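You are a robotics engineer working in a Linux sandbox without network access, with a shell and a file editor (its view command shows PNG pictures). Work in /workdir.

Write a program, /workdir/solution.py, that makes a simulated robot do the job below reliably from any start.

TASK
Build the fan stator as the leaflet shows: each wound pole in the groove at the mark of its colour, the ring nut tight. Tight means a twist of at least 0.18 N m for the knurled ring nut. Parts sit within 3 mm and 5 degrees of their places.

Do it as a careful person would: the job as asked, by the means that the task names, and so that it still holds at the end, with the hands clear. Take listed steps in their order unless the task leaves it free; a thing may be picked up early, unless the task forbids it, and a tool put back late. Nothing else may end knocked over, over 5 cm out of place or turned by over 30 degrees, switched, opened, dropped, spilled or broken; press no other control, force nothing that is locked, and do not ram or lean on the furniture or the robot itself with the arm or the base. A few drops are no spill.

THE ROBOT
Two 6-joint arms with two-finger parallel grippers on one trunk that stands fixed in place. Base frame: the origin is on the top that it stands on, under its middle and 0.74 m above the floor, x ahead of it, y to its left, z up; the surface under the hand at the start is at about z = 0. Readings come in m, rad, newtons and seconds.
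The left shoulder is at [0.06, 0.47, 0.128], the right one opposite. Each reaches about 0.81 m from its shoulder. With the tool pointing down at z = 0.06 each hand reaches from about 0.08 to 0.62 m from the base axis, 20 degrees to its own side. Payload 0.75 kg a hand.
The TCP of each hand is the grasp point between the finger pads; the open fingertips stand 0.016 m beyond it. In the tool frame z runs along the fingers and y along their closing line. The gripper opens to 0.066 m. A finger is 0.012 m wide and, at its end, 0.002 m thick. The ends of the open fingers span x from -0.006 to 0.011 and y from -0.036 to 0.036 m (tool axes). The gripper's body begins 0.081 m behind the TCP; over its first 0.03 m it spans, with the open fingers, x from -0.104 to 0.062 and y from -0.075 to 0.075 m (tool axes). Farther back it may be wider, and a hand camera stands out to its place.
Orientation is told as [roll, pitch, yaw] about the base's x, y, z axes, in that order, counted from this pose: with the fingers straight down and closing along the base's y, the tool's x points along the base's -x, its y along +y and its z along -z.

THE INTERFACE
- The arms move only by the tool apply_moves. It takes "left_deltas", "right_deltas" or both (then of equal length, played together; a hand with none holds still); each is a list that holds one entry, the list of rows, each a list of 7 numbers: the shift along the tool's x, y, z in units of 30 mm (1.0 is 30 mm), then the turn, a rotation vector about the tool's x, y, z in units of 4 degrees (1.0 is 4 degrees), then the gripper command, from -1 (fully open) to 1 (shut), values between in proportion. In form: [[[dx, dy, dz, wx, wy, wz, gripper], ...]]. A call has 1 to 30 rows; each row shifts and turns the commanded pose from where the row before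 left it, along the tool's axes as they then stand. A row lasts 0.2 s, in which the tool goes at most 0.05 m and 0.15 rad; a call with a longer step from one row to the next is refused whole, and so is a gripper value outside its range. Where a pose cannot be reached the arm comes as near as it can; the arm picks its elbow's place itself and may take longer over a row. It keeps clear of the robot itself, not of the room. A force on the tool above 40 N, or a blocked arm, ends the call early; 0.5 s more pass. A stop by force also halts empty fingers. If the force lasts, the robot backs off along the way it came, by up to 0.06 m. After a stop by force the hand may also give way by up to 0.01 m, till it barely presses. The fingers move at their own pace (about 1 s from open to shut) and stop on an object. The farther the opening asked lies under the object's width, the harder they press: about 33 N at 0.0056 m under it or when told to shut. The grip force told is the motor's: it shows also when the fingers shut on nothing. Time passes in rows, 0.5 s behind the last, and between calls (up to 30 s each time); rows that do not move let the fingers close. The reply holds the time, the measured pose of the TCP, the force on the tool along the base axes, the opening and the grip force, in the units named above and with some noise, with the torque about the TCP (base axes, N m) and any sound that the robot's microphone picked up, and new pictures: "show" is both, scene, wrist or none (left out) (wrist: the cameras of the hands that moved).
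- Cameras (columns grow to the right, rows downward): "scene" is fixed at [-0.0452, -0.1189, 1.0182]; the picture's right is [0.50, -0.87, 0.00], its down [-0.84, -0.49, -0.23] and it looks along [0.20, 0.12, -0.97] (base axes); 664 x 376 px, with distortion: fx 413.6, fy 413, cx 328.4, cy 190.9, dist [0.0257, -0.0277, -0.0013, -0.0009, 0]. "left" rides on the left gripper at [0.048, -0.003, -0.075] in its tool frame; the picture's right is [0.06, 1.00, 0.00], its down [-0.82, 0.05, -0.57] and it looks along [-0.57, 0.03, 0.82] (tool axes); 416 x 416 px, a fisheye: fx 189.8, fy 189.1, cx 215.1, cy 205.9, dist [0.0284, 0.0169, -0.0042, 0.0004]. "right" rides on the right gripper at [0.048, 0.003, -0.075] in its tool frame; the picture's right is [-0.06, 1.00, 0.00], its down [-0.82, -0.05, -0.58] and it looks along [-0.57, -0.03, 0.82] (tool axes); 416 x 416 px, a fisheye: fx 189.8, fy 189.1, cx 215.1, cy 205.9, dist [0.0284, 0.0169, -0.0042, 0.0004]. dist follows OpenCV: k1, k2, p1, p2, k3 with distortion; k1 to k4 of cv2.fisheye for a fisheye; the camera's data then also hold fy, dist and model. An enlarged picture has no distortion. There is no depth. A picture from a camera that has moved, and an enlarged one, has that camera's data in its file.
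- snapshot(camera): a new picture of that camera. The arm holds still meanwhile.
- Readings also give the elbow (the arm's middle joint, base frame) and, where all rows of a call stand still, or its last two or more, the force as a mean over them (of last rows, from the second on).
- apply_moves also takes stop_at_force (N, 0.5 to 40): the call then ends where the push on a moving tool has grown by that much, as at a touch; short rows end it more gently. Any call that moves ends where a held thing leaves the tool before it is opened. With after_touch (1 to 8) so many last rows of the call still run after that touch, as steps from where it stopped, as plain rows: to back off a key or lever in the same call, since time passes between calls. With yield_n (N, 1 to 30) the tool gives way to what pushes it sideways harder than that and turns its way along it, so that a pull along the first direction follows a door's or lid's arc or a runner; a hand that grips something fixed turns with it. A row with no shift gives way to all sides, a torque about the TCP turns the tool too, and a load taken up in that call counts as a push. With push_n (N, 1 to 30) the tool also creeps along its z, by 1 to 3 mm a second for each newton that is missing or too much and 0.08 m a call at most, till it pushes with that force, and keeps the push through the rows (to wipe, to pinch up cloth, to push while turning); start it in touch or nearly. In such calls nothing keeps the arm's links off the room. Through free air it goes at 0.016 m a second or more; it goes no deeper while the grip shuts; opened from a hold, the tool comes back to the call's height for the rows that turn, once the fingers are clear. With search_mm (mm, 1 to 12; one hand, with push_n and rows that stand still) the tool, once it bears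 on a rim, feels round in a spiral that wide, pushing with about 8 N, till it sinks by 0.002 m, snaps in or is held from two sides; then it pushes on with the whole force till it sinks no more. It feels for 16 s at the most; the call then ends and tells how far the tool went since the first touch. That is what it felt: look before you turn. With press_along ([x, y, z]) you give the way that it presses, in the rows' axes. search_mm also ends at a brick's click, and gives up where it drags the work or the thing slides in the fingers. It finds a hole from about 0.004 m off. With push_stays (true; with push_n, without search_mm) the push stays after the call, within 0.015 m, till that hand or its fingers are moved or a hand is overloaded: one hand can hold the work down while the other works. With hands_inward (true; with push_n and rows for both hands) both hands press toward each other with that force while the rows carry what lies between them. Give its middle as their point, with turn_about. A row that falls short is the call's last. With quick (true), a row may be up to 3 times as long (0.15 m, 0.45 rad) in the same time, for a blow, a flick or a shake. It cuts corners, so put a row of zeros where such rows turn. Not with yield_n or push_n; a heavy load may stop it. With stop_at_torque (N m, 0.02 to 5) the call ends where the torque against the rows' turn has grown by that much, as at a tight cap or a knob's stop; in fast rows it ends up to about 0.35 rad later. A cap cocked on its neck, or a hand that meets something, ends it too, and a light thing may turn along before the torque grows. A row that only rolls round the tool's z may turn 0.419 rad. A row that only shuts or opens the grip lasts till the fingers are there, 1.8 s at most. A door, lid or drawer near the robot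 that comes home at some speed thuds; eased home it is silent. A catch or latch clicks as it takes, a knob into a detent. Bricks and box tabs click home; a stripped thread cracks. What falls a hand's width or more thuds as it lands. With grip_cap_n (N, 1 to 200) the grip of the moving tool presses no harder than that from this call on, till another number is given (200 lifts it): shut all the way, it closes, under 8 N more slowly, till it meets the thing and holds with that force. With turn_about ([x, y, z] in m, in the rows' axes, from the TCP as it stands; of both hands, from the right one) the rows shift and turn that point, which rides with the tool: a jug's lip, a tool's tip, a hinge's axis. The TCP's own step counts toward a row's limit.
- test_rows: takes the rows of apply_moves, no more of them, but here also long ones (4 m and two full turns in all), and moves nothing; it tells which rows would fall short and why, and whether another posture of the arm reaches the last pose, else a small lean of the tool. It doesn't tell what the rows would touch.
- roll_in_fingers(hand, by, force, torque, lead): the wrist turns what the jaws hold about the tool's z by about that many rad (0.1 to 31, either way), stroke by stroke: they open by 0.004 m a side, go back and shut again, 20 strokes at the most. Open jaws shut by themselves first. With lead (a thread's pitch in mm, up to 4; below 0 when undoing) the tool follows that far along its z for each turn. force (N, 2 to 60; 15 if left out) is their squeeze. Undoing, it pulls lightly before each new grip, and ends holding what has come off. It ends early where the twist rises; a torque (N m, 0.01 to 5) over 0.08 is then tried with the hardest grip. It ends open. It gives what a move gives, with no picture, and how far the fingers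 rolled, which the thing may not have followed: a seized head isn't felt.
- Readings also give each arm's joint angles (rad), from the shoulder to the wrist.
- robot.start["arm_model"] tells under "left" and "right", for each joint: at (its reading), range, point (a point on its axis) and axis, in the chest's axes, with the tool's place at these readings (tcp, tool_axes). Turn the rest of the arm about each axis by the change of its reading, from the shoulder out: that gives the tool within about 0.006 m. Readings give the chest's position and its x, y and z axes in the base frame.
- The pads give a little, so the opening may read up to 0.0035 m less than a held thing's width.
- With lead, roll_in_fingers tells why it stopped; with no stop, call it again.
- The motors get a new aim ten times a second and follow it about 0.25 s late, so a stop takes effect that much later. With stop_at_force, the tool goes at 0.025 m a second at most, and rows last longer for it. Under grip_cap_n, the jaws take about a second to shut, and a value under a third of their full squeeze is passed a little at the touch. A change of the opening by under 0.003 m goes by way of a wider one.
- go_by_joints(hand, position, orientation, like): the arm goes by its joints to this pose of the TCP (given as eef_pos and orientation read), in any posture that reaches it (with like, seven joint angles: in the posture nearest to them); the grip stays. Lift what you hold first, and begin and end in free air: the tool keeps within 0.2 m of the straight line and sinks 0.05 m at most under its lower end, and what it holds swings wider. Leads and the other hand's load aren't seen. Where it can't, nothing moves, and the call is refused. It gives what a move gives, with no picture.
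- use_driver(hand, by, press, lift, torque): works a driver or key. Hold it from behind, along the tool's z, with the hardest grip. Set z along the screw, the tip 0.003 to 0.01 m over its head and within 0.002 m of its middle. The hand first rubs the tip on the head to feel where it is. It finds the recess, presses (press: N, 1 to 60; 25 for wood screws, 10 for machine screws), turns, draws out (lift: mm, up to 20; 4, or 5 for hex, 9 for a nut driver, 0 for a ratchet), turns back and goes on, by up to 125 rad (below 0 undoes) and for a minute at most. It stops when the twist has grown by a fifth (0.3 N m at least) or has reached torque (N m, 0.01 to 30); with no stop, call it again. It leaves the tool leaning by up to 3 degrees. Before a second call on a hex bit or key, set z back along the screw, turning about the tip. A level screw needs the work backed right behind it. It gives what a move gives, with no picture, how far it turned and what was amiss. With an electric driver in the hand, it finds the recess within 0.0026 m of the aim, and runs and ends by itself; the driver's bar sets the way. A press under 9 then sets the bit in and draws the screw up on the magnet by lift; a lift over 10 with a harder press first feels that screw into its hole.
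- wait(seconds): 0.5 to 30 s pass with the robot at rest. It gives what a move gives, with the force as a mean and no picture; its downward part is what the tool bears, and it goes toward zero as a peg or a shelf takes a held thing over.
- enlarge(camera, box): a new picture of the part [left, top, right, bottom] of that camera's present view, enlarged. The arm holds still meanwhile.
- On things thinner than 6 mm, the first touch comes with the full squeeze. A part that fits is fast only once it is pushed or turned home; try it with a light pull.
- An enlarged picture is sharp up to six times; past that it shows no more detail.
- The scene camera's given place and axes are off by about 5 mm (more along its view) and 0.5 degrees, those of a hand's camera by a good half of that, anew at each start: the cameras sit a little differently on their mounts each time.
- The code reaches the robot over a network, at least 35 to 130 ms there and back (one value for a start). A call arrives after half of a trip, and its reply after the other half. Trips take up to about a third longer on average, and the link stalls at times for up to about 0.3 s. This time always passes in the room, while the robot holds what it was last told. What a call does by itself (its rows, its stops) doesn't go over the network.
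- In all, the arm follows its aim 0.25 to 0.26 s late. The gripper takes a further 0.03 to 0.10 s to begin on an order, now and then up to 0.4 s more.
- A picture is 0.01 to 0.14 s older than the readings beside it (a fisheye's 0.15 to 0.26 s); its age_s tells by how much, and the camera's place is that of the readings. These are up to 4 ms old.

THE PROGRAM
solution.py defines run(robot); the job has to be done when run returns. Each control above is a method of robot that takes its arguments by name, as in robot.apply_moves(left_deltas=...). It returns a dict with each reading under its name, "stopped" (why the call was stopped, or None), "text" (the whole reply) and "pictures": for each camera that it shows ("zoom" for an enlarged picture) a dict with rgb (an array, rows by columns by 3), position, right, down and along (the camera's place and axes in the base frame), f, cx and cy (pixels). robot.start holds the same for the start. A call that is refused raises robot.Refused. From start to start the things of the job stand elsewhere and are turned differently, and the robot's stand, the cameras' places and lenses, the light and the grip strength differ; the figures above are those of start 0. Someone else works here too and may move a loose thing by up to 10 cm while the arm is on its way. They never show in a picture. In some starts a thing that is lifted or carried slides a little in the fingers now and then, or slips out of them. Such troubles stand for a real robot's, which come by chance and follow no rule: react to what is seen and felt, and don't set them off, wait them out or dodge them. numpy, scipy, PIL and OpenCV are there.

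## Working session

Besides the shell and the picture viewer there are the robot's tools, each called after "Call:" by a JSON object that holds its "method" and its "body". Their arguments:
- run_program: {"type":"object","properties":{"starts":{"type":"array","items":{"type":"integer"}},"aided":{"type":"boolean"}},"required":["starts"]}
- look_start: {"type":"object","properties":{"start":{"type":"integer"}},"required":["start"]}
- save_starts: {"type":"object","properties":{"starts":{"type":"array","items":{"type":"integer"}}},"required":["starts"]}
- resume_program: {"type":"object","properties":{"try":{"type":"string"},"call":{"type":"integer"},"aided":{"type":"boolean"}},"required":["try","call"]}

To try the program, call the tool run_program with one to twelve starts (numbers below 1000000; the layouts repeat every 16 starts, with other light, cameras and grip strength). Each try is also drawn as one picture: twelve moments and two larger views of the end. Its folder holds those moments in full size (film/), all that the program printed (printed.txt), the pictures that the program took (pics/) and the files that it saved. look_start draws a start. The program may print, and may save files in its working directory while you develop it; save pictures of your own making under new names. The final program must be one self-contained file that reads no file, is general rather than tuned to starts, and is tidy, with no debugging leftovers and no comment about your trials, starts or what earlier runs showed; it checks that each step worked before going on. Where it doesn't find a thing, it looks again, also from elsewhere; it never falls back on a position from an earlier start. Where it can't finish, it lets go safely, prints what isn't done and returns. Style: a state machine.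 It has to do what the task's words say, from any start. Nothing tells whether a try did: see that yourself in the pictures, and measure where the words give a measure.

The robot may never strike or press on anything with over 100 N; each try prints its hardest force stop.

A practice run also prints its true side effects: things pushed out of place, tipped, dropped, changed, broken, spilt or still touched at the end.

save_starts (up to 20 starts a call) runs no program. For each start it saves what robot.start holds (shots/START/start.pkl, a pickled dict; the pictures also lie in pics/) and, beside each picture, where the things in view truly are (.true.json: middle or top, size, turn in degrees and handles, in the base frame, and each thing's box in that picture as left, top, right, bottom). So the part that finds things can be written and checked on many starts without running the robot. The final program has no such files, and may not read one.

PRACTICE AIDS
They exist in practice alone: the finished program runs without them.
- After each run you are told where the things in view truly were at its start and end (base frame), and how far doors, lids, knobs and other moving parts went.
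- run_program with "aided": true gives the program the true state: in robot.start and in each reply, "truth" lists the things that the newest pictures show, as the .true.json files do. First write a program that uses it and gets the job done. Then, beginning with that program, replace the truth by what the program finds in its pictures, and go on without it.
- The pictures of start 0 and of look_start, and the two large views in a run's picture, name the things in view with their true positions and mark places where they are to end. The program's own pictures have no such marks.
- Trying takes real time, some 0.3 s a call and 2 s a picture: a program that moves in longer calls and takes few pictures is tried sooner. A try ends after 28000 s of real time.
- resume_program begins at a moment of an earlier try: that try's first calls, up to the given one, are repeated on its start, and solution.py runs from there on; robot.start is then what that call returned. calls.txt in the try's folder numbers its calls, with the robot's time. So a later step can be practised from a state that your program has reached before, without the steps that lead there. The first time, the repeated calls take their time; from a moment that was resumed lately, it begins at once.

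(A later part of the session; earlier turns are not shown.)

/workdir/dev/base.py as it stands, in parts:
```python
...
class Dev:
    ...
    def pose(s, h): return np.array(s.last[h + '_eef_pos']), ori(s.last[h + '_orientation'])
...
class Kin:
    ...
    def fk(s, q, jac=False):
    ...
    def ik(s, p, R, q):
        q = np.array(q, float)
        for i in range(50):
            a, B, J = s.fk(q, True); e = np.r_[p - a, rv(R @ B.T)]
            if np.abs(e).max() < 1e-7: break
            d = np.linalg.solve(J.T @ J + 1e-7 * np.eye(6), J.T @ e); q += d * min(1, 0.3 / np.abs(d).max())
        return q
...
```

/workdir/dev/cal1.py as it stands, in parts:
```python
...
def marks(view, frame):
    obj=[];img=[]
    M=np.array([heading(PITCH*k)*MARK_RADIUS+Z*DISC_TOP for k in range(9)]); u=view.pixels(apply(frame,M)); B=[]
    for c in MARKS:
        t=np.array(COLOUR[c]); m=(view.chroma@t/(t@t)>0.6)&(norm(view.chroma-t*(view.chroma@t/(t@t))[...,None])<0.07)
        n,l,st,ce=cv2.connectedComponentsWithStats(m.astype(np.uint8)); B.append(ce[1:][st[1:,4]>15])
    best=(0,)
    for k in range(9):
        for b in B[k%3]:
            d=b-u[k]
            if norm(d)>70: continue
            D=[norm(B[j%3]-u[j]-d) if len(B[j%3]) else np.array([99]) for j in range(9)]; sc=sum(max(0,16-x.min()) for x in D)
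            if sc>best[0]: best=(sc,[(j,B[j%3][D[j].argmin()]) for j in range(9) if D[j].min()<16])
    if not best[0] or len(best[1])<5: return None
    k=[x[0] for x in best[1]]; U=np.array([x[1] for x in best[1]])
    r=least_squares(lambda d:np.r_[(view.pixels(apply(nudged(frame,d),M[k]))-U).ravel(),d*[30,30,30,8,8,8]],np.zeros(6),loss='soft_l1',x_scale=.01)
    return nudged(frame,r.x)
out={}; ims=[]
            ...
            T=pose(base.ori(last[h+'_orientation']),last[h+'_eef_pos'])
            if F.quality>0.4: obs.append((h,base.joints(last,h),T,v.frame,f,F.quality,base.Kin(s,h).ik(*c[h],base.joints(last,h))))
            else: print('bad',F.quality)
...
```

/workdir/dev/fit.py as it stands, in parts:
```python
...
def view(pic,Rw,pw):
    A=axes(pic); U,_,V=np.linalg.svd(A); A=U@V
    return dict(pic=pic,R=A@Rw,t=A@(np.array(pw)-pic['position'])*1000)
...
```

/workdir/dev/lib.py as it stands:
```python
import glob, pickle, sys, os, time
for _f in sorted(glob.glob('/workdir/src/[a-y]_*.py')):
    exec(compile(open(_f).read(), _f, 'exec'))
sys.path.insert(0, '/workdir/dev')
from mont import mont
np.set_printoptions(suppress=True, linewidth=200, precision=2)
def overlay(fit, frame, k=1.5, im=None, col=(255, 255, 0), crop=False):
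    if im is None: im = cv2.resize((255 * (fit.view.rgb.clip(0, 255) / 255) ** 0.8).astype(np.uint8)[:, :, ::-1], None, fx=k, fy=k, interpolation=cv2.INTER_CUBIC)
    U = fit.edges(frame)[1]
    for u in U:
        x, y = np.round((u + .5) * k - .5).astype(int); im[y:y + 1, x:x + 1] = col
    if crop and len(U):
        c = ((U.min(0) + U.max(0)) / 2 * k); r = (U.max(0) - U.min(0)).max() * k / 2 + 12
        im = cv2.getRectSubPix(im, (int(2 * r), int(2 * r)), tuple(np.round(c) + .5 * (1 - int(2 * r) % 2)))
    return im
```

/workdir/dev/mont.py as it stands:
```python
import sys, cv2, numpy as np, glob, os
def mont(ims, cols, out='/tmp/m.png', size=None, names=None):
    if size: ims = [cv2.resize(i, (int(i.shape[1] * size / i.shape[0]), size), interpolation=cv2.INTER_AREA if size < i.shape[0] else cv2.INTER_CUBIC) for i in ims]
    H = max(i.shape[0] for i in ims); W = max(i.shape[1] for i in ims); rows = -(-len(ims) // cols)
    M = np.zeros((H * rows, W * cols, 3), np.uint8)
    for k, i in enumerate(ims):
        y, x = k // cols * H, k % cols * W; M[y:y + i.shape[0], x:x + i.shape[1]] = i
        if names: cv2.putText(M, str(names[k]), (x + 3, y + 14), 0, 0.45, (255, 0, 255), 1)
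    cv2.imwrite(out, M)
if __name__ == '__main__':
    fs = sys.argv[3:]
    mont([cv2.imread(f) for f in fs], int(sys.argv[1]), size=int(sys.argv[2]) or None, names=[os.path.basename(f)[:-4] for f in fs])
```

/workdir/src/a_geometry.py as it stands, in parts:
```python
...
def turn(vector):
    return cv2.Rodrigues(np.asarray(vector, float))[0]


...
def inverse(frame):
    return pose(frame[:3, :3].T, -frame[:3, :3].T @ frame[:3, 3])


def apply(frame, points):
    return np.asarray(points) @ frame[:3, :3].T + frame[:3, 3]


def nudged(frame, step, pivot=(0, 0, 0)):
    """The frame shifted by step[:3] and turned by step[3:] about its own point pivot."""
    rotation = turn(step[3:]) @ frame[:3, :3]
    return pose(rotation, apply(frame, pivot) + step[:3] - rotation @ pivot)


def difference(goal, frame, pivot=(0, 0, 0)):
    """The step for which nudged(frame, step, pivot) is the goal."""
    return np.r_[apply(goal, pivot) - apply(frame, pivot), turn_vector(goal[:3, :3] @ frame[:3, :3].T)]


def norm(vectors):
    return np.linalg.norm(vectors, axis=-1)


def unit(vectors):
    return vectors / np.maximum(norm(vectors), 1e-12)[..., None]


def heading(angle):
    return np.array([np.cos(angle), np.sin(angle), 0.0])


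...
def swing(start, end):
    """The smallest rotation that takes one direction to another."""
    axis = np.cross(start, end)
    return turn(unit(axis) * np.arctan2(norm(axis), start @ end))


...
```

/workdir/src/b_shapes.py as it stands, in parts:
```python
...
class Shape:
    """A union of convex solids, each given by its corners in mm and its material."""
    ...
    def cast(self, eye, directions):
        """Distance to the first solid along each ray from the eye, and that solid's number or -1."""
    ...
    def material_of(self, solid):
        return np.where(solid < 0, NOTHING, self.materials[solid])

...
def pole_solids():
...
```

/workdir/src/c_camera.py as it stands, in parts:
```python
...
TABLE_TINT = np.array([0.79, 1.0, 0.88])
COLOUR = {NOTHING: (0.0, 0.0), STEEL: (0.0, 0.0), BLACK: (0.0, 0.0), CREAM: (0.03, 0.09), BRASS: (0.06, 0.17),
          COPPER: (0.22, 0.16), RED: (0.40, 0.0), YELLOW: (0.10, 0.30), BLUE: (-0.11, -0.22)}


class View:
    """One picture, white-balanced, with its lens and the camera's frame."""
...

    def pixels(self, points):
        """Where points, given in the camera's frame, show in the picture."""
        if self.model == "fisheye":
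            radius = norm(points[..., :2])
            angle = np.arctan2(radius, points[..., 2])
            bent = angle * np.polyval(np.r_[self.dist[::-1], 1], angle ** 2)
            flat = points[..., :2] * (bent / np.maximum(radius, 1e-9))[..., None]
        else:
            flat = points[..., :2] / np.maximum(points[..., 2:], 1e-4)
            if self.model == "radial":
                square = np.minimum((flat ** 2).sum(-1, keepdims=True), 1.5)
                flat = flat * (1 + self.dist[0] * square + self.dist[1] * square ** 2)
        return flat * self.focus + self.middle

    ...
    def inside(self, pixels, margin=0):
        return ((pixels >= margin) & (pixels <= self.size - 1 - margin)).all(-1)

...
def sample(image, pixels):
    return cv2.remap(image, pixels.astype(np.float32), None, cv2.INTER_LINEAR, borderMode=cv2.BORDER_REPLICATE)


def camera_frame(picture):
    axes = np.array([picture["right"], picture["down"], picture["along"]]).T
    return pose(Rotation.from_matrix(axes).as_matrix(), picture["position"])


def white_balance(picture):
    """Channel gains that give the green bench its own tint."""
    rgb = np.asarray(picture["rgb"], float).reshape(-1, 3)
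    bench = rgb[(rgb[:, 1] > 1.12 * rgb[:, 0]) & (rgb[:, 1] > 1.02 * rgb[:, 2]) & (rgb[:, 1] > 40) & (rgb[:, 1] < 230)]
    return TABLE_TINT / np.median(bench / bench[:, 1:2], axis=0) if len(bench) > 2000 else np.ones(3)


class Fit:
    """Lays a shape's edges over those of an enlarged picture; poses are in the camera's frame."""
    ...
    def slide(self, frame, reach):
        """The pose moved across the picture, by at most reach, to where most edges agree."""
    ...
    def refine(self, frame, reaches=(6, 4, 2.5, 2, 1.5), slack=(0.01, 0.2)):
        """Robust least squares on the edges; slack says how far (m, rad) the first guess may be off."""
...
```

View /tmp/m.png

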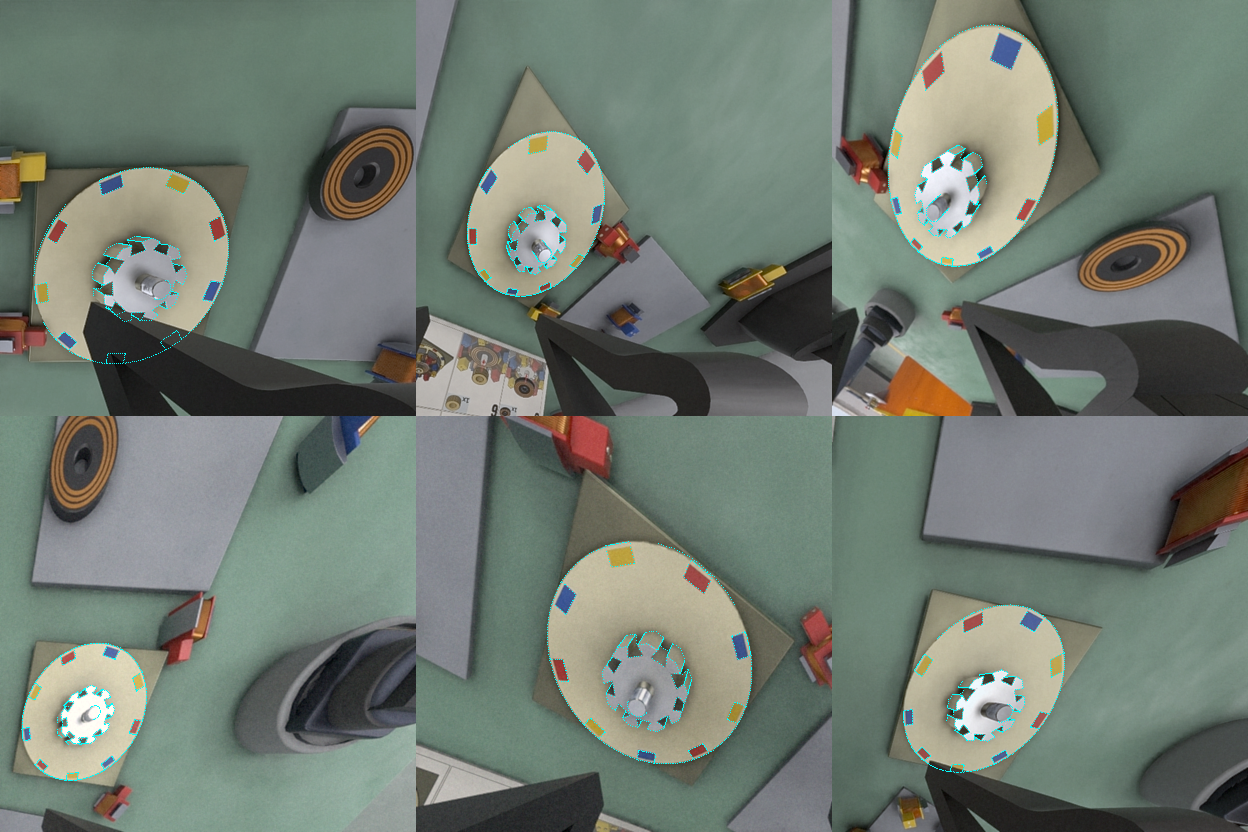

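```bash
cd /workdir/dev && sed -i 's/if F.quality>0.4: obs/if F.quality>0.25: obs/; s/>0.6)&(norm/>0.45)\&(norm/' cal1.py && python3 cal1.py | grep runs; cat > cal2.py <<'EOF'
from lib import *
import base
D=pickle.load(open('/tmp/cal.pkl','rb'))
def grav(K,q):
    p,R,J=K.fk(q,True); z=R[:,2]; out=np.zeros(6)
    Rr=np.eye(3); t=np.zeros(3); A=[];P=[]
    for a,pp,d in zip(K.ax,K.pt,q-K.at):
        A.append(Rr@a);P.append(Rr@pp+t); Q=turn(a*d); t=Rr@(pp-Q@pp)+t; Rr=Rr@Q
    M=[(1,0.79,P[1]*.3+P[2]*.7),(2,0.32,P[2]*.4+P[3]*.6),(3,0.41,P[3]*.5+P[4]*.5),(5,0.75,p-z*0.12)]
    for j in range(6): out[j]=sum(m*9.81*A[j]@np.cross(c-P[j],-Z) for k,m,c in M if k>=j)
    return out
for mode in ('off','off+sag','off+sag+lash'):
  print(mode)
  for run,(am,H,obs,s) in D.items():
    for h in ('left','right'):
        O=[o for o in obs if o[0]==h]
        if len(O)<8: continue
        K=base.Kin(s,h); Q=[K.ik(o[2][:3,3],o[2][:3,:3],o[1]) for o in O]; G=[grav(K,q) for q in Q]
        Sg=[np.sign(q-p) for q,p in zip(Q,[Q[0]]+Q[:-1])]
        def res(x):
            r=[]
            for o,q,g,sg in zip(O,Q,G,Sg):
                d=x[:6].copy()
                if 'sag' in mode: d+=x[12:18]*g
                if 'lash' in mode: d-=x[18:24]*sg
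                p,R=K.fk(q+d); C=pose(R,p)@inverse(o[2])@o[3]@nudged(np.eye(4),x[6:12])
                r.append(difference(C@o[4],nudged(H,np.r_[0,0,0,0,0,x[24]]),Z*.03)*[1e3,1e3,1e3,200,200,200])
            return np.r_[np.concatenate(r),x[:6]*10,x[6:9]*200,x[9:12]*100,x[12:18]*20,x[18:24]*30,x[24]*10]
        r=least_squares(res,np.zeros(25),loss='soft_l1',x_scale=.01); e=r.fun[:6*len(O)].reshape(-1,6); x=r.x
        print(run[-7:],h[0],len(O),'res',np.median(np.abs(e),0)*1.48*[1,1,1,.286,.286,.286],'off',np.round(x[:6]*1e3),'cam',np.round(x[6:12]*1e3,1),*(['sag',np.round(x[13:17]*1e3,1)] if 'sag' in mode else []),*(['lash',np.round(x[18:24]*1e3,1)] if 'lash' in mode else []),round(x[24]/DEG,1))
EOF
python3 cal2.py
```

```text
/workdir/runs/007_start0 32 0.29 0.06724429130554199
/workdir/runs/007_start1 18 0.27 0.0561676025390625
/workdir/runs/007_start15 15 0.35 0.05036449432373047
/workdir/runs/007_start8 18 0.31 0.05844593048095703
/workdir/runs/007_start9 18 0.31 0.06361865997314453
off
_start0 l 18 res [0.94 0.78 1.3  0.3  0.16 0.34] off [ 31.   8.   7. -79. -34.  11.] cam [ 1.1  2.7  0.  -0.7 -0.9 -1.2] -0.7
_start0 r 14 res [0.63 1.07 1.68 0.26 0.27 0.54] off [-17.  -4.  -5.  18.  31.  51.] cam [-0.8  1.1 -0.6 -3.9 -3.  -1.3] -0.9
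_start1 l 18 res [1.02 0.8  0.61 0.15 0.29 0.45] off [-15.  -0.  -4.  32.  11. -25.] cam [ 1.7  3.  -0.7 -3.5 -3.6 -2.4] 0.0
start15 l 15 res [2.14 1.15 0.88 0.4  0.18 0.93] off [-37.   3. -15.  52.  53.  35.] cam [-0.6  1.1  3.8 -1.9  2.2  1.4] 1.2
_start8 l 8 res [2.12 2.97 1.44 0.13 0.65 0.4 ] off [ -4. -21.  39.  64. -65. 111.] cam [-0.4  2.7 -5.2  6.4 -2.3 -2.5] -1.5
_start8 r 10 res [0.72 0.99 1.76 0.22 0.26 0.99] off [  8.  21. -21. -58.  37.  30.] cam [-0.8  2.5  5.2  4.7 -4.2 -2.2] -0.2
_start9 l 18 res [0.85 1.   1.05 0.22 0.25 0.47] off [ 37.  -9.   6. -43. -49.  32.] cam [ 4.2  1.6  4.   1.3 -1.1 -2.1] -1.3
off+sag
_start0 l 18 res [0.76 0.57 0.78 0.16 0.19 0.35] off [ 31.  18.  37. -79. -34.  12.] cam [ 1.4  3.2 -0.6 -0.8 -1.6 -1.8] sag [-1.5 -8.6 -3.9 -3.3] -0.7
_start0 r 14 res [0.7  1.01 1.46 0.26 0.23 0.53] off [-18. -11. -25.  18.  33.  52.] cam [-0.7  0.3  0.3 -4.3 -3.  -1.3] sag [ 0.8  5.5 10.9  6.8] -1.0
_start1 l 18 res [0.99 0.72 0.42 0.25 0.31 0.48] off [-15.  -3. -18.  32.  13. -24.] cam [ 1.6  2.3  0.5 -3.4 -3.1 -2.1] sag [ 0.2  3.6 15.1  7.5] 0.1
start15 l 15 res [1.82 1.17 0.96 0.26 0.21 0.9 ] off [-37.   2.  -3.  53.  57.  36.] cam [-0.3  0.3  5.  -2.1  2.3  1.3] sag [ 0.2 -4.7  5.4 28.7] 1.3
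_start8 l 8 res [0.97 2.12 2.39 0.37 0.38 0.38] off [  -3.  -28. -135.   62.  -49.  114.] cam [-0.9 -0.3 -1.8  8.6  0.5 -0.4] sag [ 0.7 44.9 12.5 23.8] -1.3
_start8 r 10 res [0.91 0.57 1.24 0.24 0.22 0.88] off [  8.  17. -36. -57.  40.  32.] cam [-0.7  0.6  7.3  4.5 -2.4 -1.2] sag [ 0.1  3.  18.3 43.9] -0.2
_start9 l 18 res [0.7  0.89 1.09 0.13 0.2  0.45] off [ 37. -15.  31. -43. -43.  32.] cam [ 4.2  0.4  5.7  0.6 -1.1 -2.1] sag [ 0.8 -8.3 28.4 20.3] -1.3
off+sag+lash
_start0 l 18 res [0.65 0.6  0.96 0.18 0.17 0.15] off [ 31.  17.  37. -80. -33.  12.] cam [ 1.4  3.  -0.4 -1.  -1.7 -1.9] sag [-1.2 -9.  -5.3 -2.1] lash [ 0.1  0.8 -0.5  1.1 -0.1  3.2] -0.7
_start0 r 14 res [0.69 0.51 0.92 0.16 0.14 0.44] off [-19.  -1.  13.  18.  32.  46.] cam [-1.   1.3 -0.6 -3.5 -3.  -1.3] sag [ -0.6  -4.7   1.7 -11.8] lash [1.6 2.  6.3 3.  7.6 4.9] -0.7
_start1 l 18 res [0.91 0.53 0.54 0.22 0.31 0.26] off [-15.  -3. -14.  31.  16. -23.] cam [ 1.6  2.   1.1 -3.3 -3.3 -2.2] sag [ 0.1  2.1 12.4  4.6] lash [-0.   0.3  0.7  1.7  1.3  6. ] 0.2
start15 l 15 res [0.76 0.96 0.86 0.18 0.13 0.3 ] off [-36.   6. -15.  52.  56.  39.] cam [-0.7  1.4  5.3 -2.6  2.9  1.8] sag [-0.3 -1.1  7.1 21.3] lash [ 1.3 -0.4  0.9  0.5  1.2 13.7] 1.2
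_start8 l 8 res [0.53 1.29 1.71 0.74 0.26 0.19] off [  -4.  -34. -276.   64.  -68.  123.] cam [-1.1  1.1 -4.5  5.3 -4.7 -3.9] sag [ 1.  87.  49.2 79.2] lash [  0.7  -4.5 -15.7  -0.1 -10.9   5.5] -0.8
_start8 r 10 res [0.72 0.73 1.11 0.16 0.12 0.27] off [  7.  22. -13. -56.  36.  30.] cam [-1.1  1.4  6.3  4.3 -2.5 -1.2] sag [-0.7 -2.2 12.8 23.5] lash [ 1.8  2.6  6.1  1.4  6.6 10.5] -0.2
_start9 l 18 res [0.47 0.8  0.63 0.16 0.28 0.27] off [ 37. -13.  59. -43. -44.  31.] cam [ 4.1  0.5  5.5  0.4 -1.5 -2.3] sag [  0.3 -16.1  28.7  21.5] lash [0.6 0.3 1.9 0.1 1.2 4.6] -1.4
```

```bash
cd /workdir/dev
cat > data1.py <<'EOF'
from lib import *
import base
C=pickle.load(open('/tmp/cal.pkl','rb')); out=[]
for run in sorted(glob.glob('/workdir/runs/007*')):
    s,l=pickle.load(open(run+'/log.pkl','rb')); G={h:white_balance(s['pictures'][h]) for h in ('left','right')}
    for n,a,r,t,c in l:
        if isinstance(a.get('what'),dict): out.append((run,a['camera'],a['what'],r['pictures']['zoom'],G[a['camera']]))
s,l=pickle.load(open('/workdir/runs/005_start3/log.pkl','rb')); G={h:white_balance(s['pictures'][h]) for h in ('left','right')}
Zs=[(a['camera'],r['pictures']['zoom']) for n,a,r,t,c in l if n=='enlarge']
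for i in range(6,18): out.append(('005',Zs[i][0],dict(name='yellow wound' if i<9 else 'red wound',centre=[.157,.277,.012] if i<9 else [.233,-.216,.031],tilt=90*(i<9),yaw=-118),Zs[i][1],G[Zs[i][0]]))
pickle.dump(out,open('/tmp/parts.pkl','wb')); print(len(out))
mont([(o[3]['rgb']*o[4]).clip(0,255).astype(np.uint8)[:,:,::-1] for o in out[:24]],6,size=240,names=[o[2]['name'][:3]+' T%d'%o[2]['tilt'] for o in out])
EOF
python3 data1.py
```

```text
27
```

View /tmp/m.png

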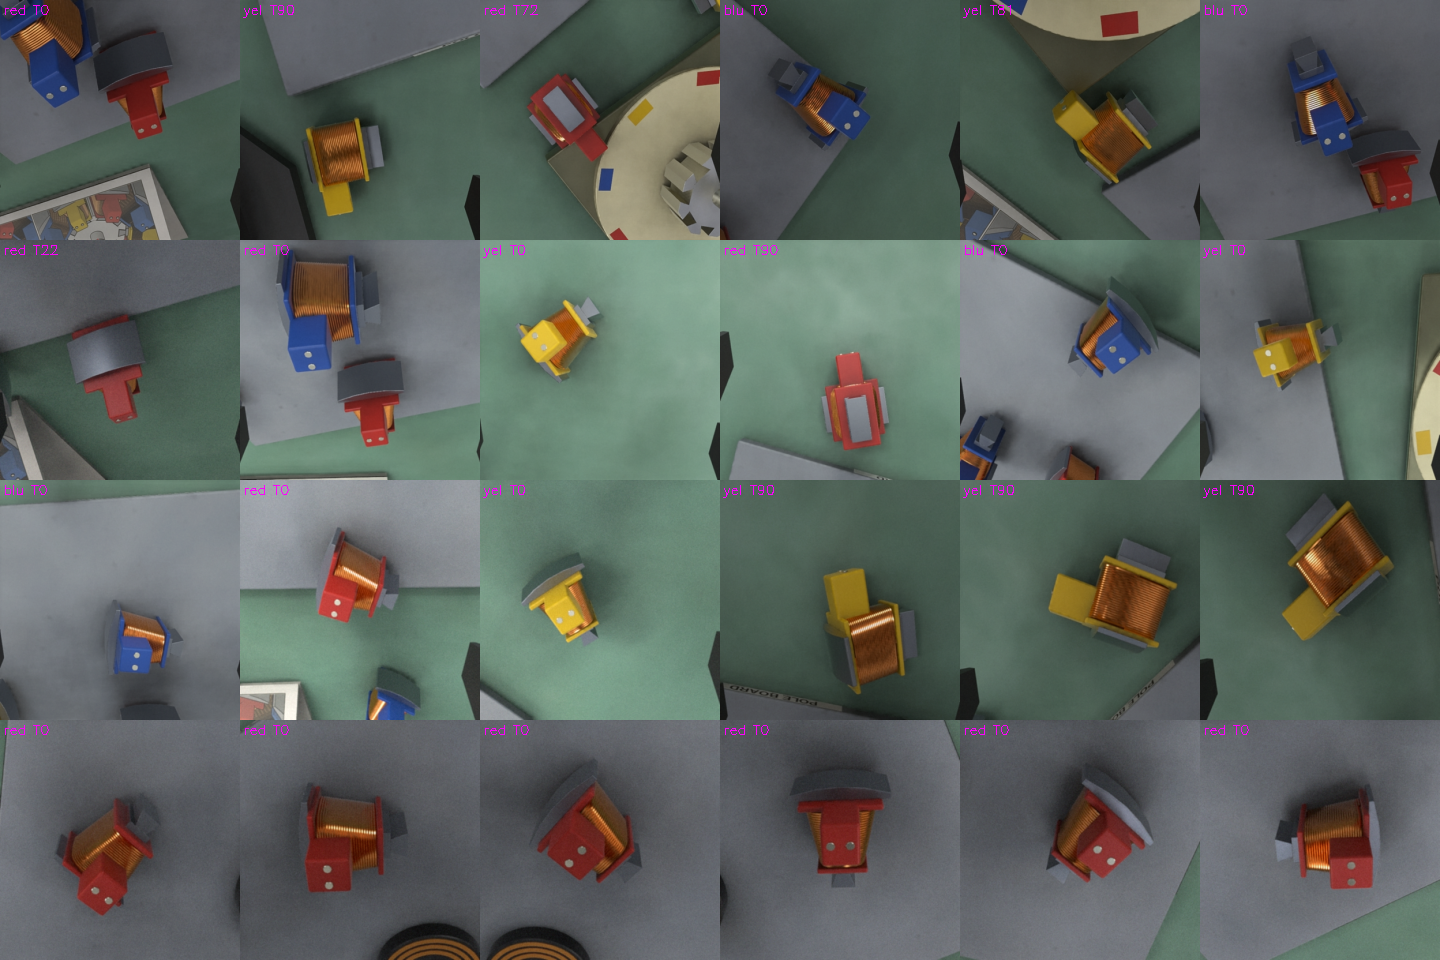

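```bash
cd /workdir/dev && cat > col2.py <<'EOF'
from lib import *
D=pickle.load(open('/tmp/parts.pkl','rb')); ims=[]
def hist(C):
    H=np.histogram2d(-C[:,1],C[:,0],bins=300,range=[[-.5,.5],[-.3,.7]])[0]; im=cv2.applyColorMap((np.log1p(H)*38).clip(0,255).astype(np.uint8),cv2.COLORMAP_INFERNO); im=cv2.resize(im,(450,450))
    for k in range(-5,8): 
        cv2.line(im,(int((k/10+.3)*450),0),(int((k/10+.3)*450),450),(70,70,70) if k else (200,200,200)); cv2.line(im,(0,int((k/10+.5)*450)),(450,int((k/10+.5)*450)),(70,70,70) if k else (200,200,200))
    return im
for sel in (['start0','start1','005'],['start8','start9']):
    ims.append(hist(np.vstack([View(o[3],o[4],None).chroma.reshape(-1,2) for o in D if any(s in o[0] for s in sel)])))
s,l=pickle.load(open('/workdir/runs/007_start8/log.pkl','rb')); G={h:white_balance(s['pictures'][h]) for h in ('left','right')}
ims.append(hist(np.vstack([View(r['pictures']['zoom'],G[a['camera']],None).chroma.reshape(-1,2) for n,a,r,t,c in l if a.get('what')=='hub'][:10])))
mont(ims,3)
EOF
python3 col2.py
```

```text
(no output)
```

View /tmp/m.png

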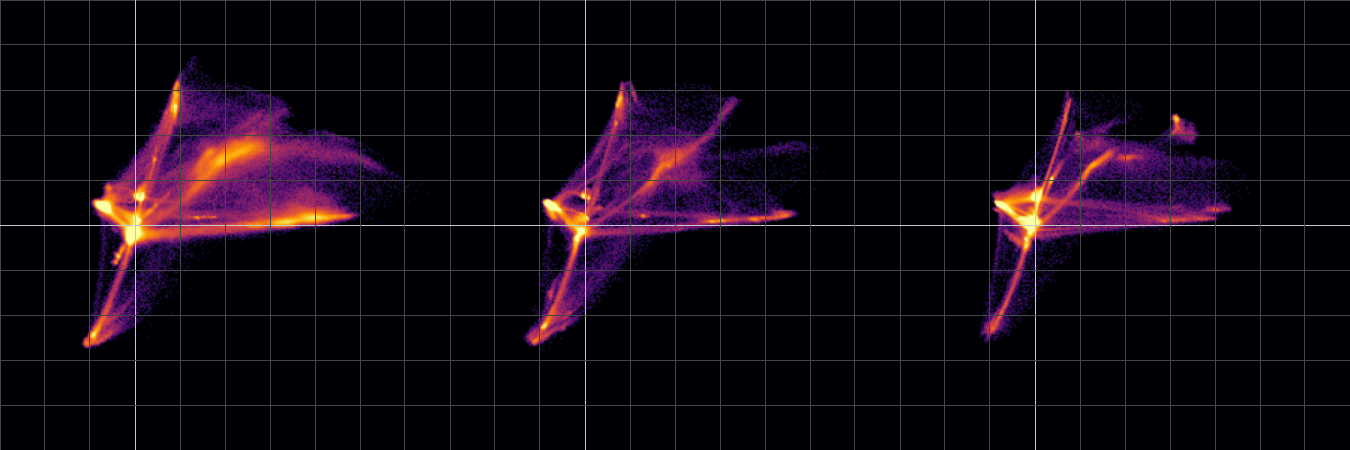

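```bash
cd /workdir/src && python3 - <<'EOF'
s=open('c_camera.py').read()
s=s.replace('''COLOUR = {NOTHING: (0.0, 0.0), STEEL: (0.0, 0.0), BLACK: (0.0, 0.0), CREAM: (0.03, 0.09), BRASS: (0.06, 0.17),
          COPPER: (0.22, 0.16), RED: (0.40, 0.0), YELLOW: (0.10, 0.30), BLUE: (-0.11, -0.22)}
''','''# Tints are (red - green, green - blue) as shares of the brightness.
COLOUR = {NOTHING: (-0.02, 0.01), STEEL: (0.0, 0.0), BLACK: (0.0, 0.0), CREAM: (0.01, 0.065), BRASS: (0.04, 0.11),
          COPPER: (0.21, 0.15), RED: (0.35, 0.01), YELLOW: (0.08, 0.26), BLUE: (-0.09, -0.23)}
# Middle and half width of the hue in degrees, and the least strength of the tint.
HUES = {RED: (0, 13, 0.13), COPPER: (36, 22, 0.10), YELLOW: (75, 15, 0.14), BLUE: (248, 18, 0.12),
        BRASS: (75, 22, 0.05)}
''')
s=s.replace('''    def pixels(self, points):''','''    def share(self, material):
        """For each pixel, from 0 to 1, how much it has the colour of this material."""
        middle, half, least = HUES[material]
        strength, hue = cv2.cartToPolar(*cv2.split(self.chroma), angleInDegrees=True)
        off = np.abs((hue - middle + 180) % 360 - 180)
        return np.clip(0.5 + (half - off) / 6, 0, 1) * np.clip(0.5 + (strength / least - 1) * 2, 0, 1)

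    def pixels(self, points):''')
open('c_camera.py','w').write(s)
EOF
cat > d_finders.py <<'EOF'
# ---------------------------------------------------------------- finding parts in a close picture

POLE = Shape(pole_solids(), 0.7)
# Which way is up, in its own frame, for a pole that stands, lies on a side or lies on its shoe.
POLE_RESTS = unit(np.array([(0, 0, 1), (-0.31, 0.95, 0), (-0.31, -0.95, 0), (-1, 0, 0)]))


def facing(direction):
    """A camera's axes when it is swung to look along this direction."""
    return swing(Z, unit(direction))


def raster(count, cell):
    steps = (np.arange(count) - (count - 1) / 2) * cell
    return np.stack(np.meshgrid(steps, steps, [0.0]), -1)[:, :, 0]


class PoleFinder:
    """Gives a pole's whole pose: outlines from all sides make the guesses, edges refine them."""
    CELLS, CELL, PLAY, DISTANCE = 30, 2 * MM, 4, 0.15

    def __init__(self, count=260):
        height = 1 - (2 * np.arange(count) + 1) / count
        around = np.arange(count) * np.pi * (3 - 5 ** 0.5)
        self.sights = [facing(np.sqrt(1 - h * h) * heading(a) + h * Z) for h, a in zip(height, around)]
        rays = unit(raster(self.CELLS, self.CELL).reshape(-1, 3) + self.DISTANCE * Z)
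        outlines = []
        for sight in self.sights:
            seen = POLE.material_of(POLE.cast(POLE.centre - self.DISTANCE * sight[:, 2], rays @ sight.T)[1])
            for material in (PLASTIC, COPPER):
                mask = (seen == material).astype(np.float32).reshape(self.CELLS, -1)
                outlines.append(cv2.GaussianBlur(mask, (0, 0), 0.5))
        self.outlines = np.array(outlines).reshape(count, -1)

    def guesses(self, view, shares, point):
        """Likely poses, in the camera's frame, of the pole whose middle is near the point."""
        plastic, copper = (cv2.GaussianBlur(s, (0, 0), 0.35 * self.CELL * view.focus[0] / point[2]) for s in shares)
        gains = cv2.merge([2.0 * plastic - 0.8 + 0.2 * copper, 1.6 * copper - 0.7 + 0.2 * plastic])
        grid = raster(self.CELLS + 2 * self.PLAY, self.CELL)
        turns = [facing(point) @ turn(Z * a) for a in np.arange(0, 360, 12) * DEG]
        scores = []
        for axes in turns:
            patch = sample(gains, view.pixels(point + grid @ axes.T))
            windows = np.lib.stride_tricks.sliding_window_view(patch, (self.CELLS, self.CELLS), (0, 1))
            scores.append(self.outlines @ windows.reshape(-1, self.outlines.shape[1]).T)
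        scores = np.array(scores)
        best, place = scores.max(2), scores.argmax(2)
        rotations = np.einsum("aij,bkj->abik", np.array(turns), np.array(self.sights))
        up = np.einsum("i,abij->abj", view.frame[2, :3], rotations)
        choices = [np.where(up @ rest > np.cos(16 * DEG), best, -1e9).argmax() for rest in POLE_RESTS]
        free = np.where(up[..., 2] > -0.4, best, -1e9).ravel()
        for _ in range(4):
            choices.append(free.argmax())
            free[np.einsum("abij,ij->ab", rotations, rotations.reshape(-1, 3, 3)[choices[-1]]).ravel() > 2.8] = -1e9
        frames = []
        for a, b in (np.unravel_index(c, best.shape) for c in dict.fromkeys(choices)):
            if best[a, b] > 0.6 * best.max():
                row, column = np.array(divmod(place[a, b], 2 * self.PLAY + 1)) - self.PLAY
                middle = point + turns[a] @ np.array([column, row, 0]) * self.CELL
                frames.append(pose(rotations[a, b], middle - rotations[a, b] @ POLE.centre))
        return frames

    @staticmethod
    def agreement(view, shares, frame):
        """How well the plastic and the copper of a pole at this pose cover those of the picture, 0 to 1."""
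        middle = apply(frame, POLE.centre)
        points = middle + raster(56, 1.05 * MM).reshape(-1, 3) @ facing(middle).T
        solid = POLE.cast(inverse(frame)[:3, 3], unit(points) @ frame[:3, :3])[1]
        near = cv2.dilate((solid >= 0).astype(np.uint8).reshape(56, 56), np.ones((7, 7))).ravel() > 0
        pixels = view.pixels(points)
        common = either = 0
        for material, share in zip((PLASTIC, COPPER), shares):
            drawn = (POLE.material_of(solid) == material)[near & view.inside(pixels)]
            shown = sample(share, pixels[None])[0][near & view.inside(pixels)]
            common, either = common + (drawn * shown).sum(), either + np.maximum(drawn, shown).sum()
        return common / max(either, 1)

    def find(self, view, colour, point, known=None):
        """The pose in the base frame, and its score, of the pole of this colour near the point."""
        shares, fit = (view.share(colour), view.share(COPPER)), Fit(view, POLE, colour)
        to_camera = inverse(view.frame)
        middle = apply(to_camera, point)
        for radius in (36 * MM, 28 * MM):
            grid = middle + raster(40, radius / 20).reshape(-1, 3) @ facing(middle).T
            weight = sample(shares[0] + 0.5 * shares[1], view.pixels(grid)[None])[0] * (norm(grid - middle) < radius)
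            if weight.sum() < 20:
                return None, 0.0
            middle = weight @ grid / weight.sum()
        frames = self.guesses(view, shares, middle)
        if known is not None:
            frames.append(fit.slide(to_camera @ known, 5 * MM))
        scale = view.focus[0] / middle[2] * MM
        found = []
        for frame in frames:
            frame = fit.refine(frame, np.maximum(np.array([3, 2.2, 1.6, 1.2, 0.9, 0.7, 0.5, 0.4]) * scale, 1.5))
            placed = view.frame @ frame
            lowest = apply(placed, POLE.corners)[:, 2].min()
            resting = (POLE_RESTS @ placed[2, :3]).max() > np.cos(6 * DEG)
            score = self.agreement(view, shares, frame) + 0.5 * fit.quality + 0.02 * resting
            found.append((score - 10 * max(0, -lowest - 6 * MM), len(found), placed))
        return max(found)[::-2] if found else (None, 0.0)
EOF
cat > /workdir/dev/t_pole.py <<'EOF'
from lib import *
import base
D=pickle.load(open('/tmp/parts.pkl','rb')); ims=[]; t0=time.time(); PF=PoleFinder(); print(time.time()-t0); fits=[]
CO={'red':RED,'yel':YELLOW,'blu':BLUE}
for run,h,t,pic,G in D:
    if 'wound' not in t['name']: continue
    v=View(pic,G,camera_frame(pic)); c=CO[t['name'][:3]]; t0=time.time()
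    P,sc=PF.find(v,c,np.array(t['centre'])); dt=time.time()-t0
    F=Fit(v,POLE,c); f=inverse(v.frame)@P; F.refine(f,(1.5,))
    print(run[-7:],t['name'][:3],'T',t['tilt'],t['yaw'],'| tilt %.0f yaw %.0f'%(np.degrees(np.arccos(P[2,2])),np.degrees(np.arctan2(P[1,0],P[0,0]))),P[2,:3],'sc %.2f q %.2f'%(sc,F.quality),(apply(P,POLE.centre)-t['centre'])*1e3,'%.1fs'%dt)
    ims.append(overlay(F,f,1.5,crop=True)); fits.append((pic,G,c,f,sc))
mont(ims[:24],6,size=260); pickle.dump(fits,open('/tmp/polefits.pkl','wb'))
EOF
cd /workdir/dev && python3 t_pole.py
```

```text
0.3350555896759033
_start0 red T 0 179.0 | tilt 5 yaw -177 [ 0.08 -0.01  1.  ] sc 1.11 q 0.56 [ -8.47  14.88 -10.71] 0.2s
_start0 yel T 90 88.0 | tilt 87 yaw 89 [ 0.34 -0.94  0.06] sc 1.26 q 0.62 [-14.56   8.37   3.39] 0.4s
_start0 red T 72 -91.0 | tilt 72 yaw -101 [-0.95 -0.1   0.3 ] sc 1.12 q 0.54 [-8.6   9.55 -0.33] 0.3s
_start0 blu T 0 3.0 | tilt 3 yaw 6 [-0.05 -0.01  1.  ] sc 1.12 q 0.55 [-14.97   4.51  -3.93] 0.2s
_start0 yel T 81 3.0 | tilt 84 yaw 7 [0.23 0.97 0.11] sc 1.12 q 0.44 [-12.37   3.6   -4.44] 0.4s
_start0 blu T 0 9.0 | tilt 4 yaw 12 [-0.08  0.    1.  ] sc 1.09 q 0.48 [-14.71   2.75  -1.39] 0.3s
_start1 red T 22 -178.0 | tilt 21 yaw -177 [ 0.37 -0.02  0.93] sc 1.09 q 0.50 [ 0.86 -2.97 -1.43] 0.5s
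_start8 red T 0 -175.0 | tilt 7 yaw 178 [-0.05 -0.11  0.99] sc 1.08 q 0.57 [22.71  1.82  9.12] 0.4s
_start8 yel T 0 72.0 | tilt 5 yaw 63 [ 0.04 -0.07  1.  ] sc 1.00 q 0.45 [22.89 -9.22  6.31] 0.4s
_start8 red T 90 -56.0 | tilt 92 yaw -35 [-1.    0.07 -0.04] sc 1.17 q 0.55 [14.45 10.49 -4.58] 0.3s
_start8 blu T 0 77.0 | tilt 4 yaw 68 [0.07 0.02 1.  ] sc 1.01 q 0.37 [ 4.42 15.03 -2.15] 0.4s
_start8 yel T 0 105.0 | tilt 5 yaw 96 [ 0.08 -0.03  1.  ] sc 1.12 q 0.46 [14.11  7.43  3.11] 0.3s
_start8 blu T 0 -90.0 | tilt 3 yaw -99 [-0.06  0.01  1.  ] sc 1.01 q 0.30 [17.73 11.48  1.02] 0.2s
_start9 red T 0 -109.0 | tilt 4 yaw -109 [ 0.03 -0.06  1.  ] sc 1.08 q 0.39 [-11.29  -0.62  -4.95] 0.3s
_start9 yel T 0 169.0 | tilt 4 yaw 169 [0.03 0.05 1.  ] sc 1.07 q 0.40 [-11.06  -9.92   0.02] 0.3s
005 yel T 90 -118 | tilt 90 yaw -75 [ 0.27  0.96 -0.01] sc 1.13 q 0.44 [ 3.92 12.08 -4.93] 0.4s
005 yel T 90 -118 | tilt 90 yaw -75 [ 0.28  0.96 -0.  ] sc 1.23 q 0.48 [ 4.75 12.76 -4.71] 0.4s
005 yel T 90 -118 | tilt 91 yaw -75 [ 0.26  0.96 -0.01] sc 1.18 q 0.54 [ 6.6  13.14 -6.13] 0.4s
005 red T 0 -118 | tilt 1 yaw -119 [ 0.01 -0.02  1.  ] sc 1.07 q 0.29 [-1.87  0.05  0.84] 0.3s
005 red T 0 -118 | tilt 1 yaw -118 [ 0.01 -0.02  1.  ] sc 1.09 q 0.34 [-2.38 -1.38 -0.33] 0.4s
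005 red T 0 -118 | tilt 1 yaw -119 [ 0.01 -0.01  1.  ] sc 1.10 q 0.35 [-2.9  -2.6   1.39] 0.3s
005 red T 0 -118 | tilt 1 yaw -119 [ 0.01 -0.02  1.  ] sc 1.16 q 0.43 [-1.29 -3.06  0.61] 0.3s
005 red T 0 -118 | tilt 1 yaw -119 [ 0.02 -0.02  1.  ] sc 1.12 q 0.38 [ 0.14 -2.9   1.49] 0.3s
005 red T 0 -118 | tilt 1 yaw -119 [ 0.02 -0.01  1.  ] sc 1.16 q 0.45 [ 0.45 -1.16  0.54] 0.4s
005 red T 0 -118 | tilt 1 yaw -119 [ 0.01 -0.01  1.  ] sc 1.14 q 0.41 [ 0.38 -0.09  0.77] 0.4s
005 red T 0 -118 | tilt 2 yaw -119 [ 0.03 -0.    1.  ] sc 1.09 q 0.36 [ 0.59 -4.07  0.05] 0.3s
005 red T 0 -118 | tilt 1 yaw -119 [ 0.02 -0.01  1.  ] sc 1.13 q 0.47 [-2.72 -2.77  0.97] 0.3s
```

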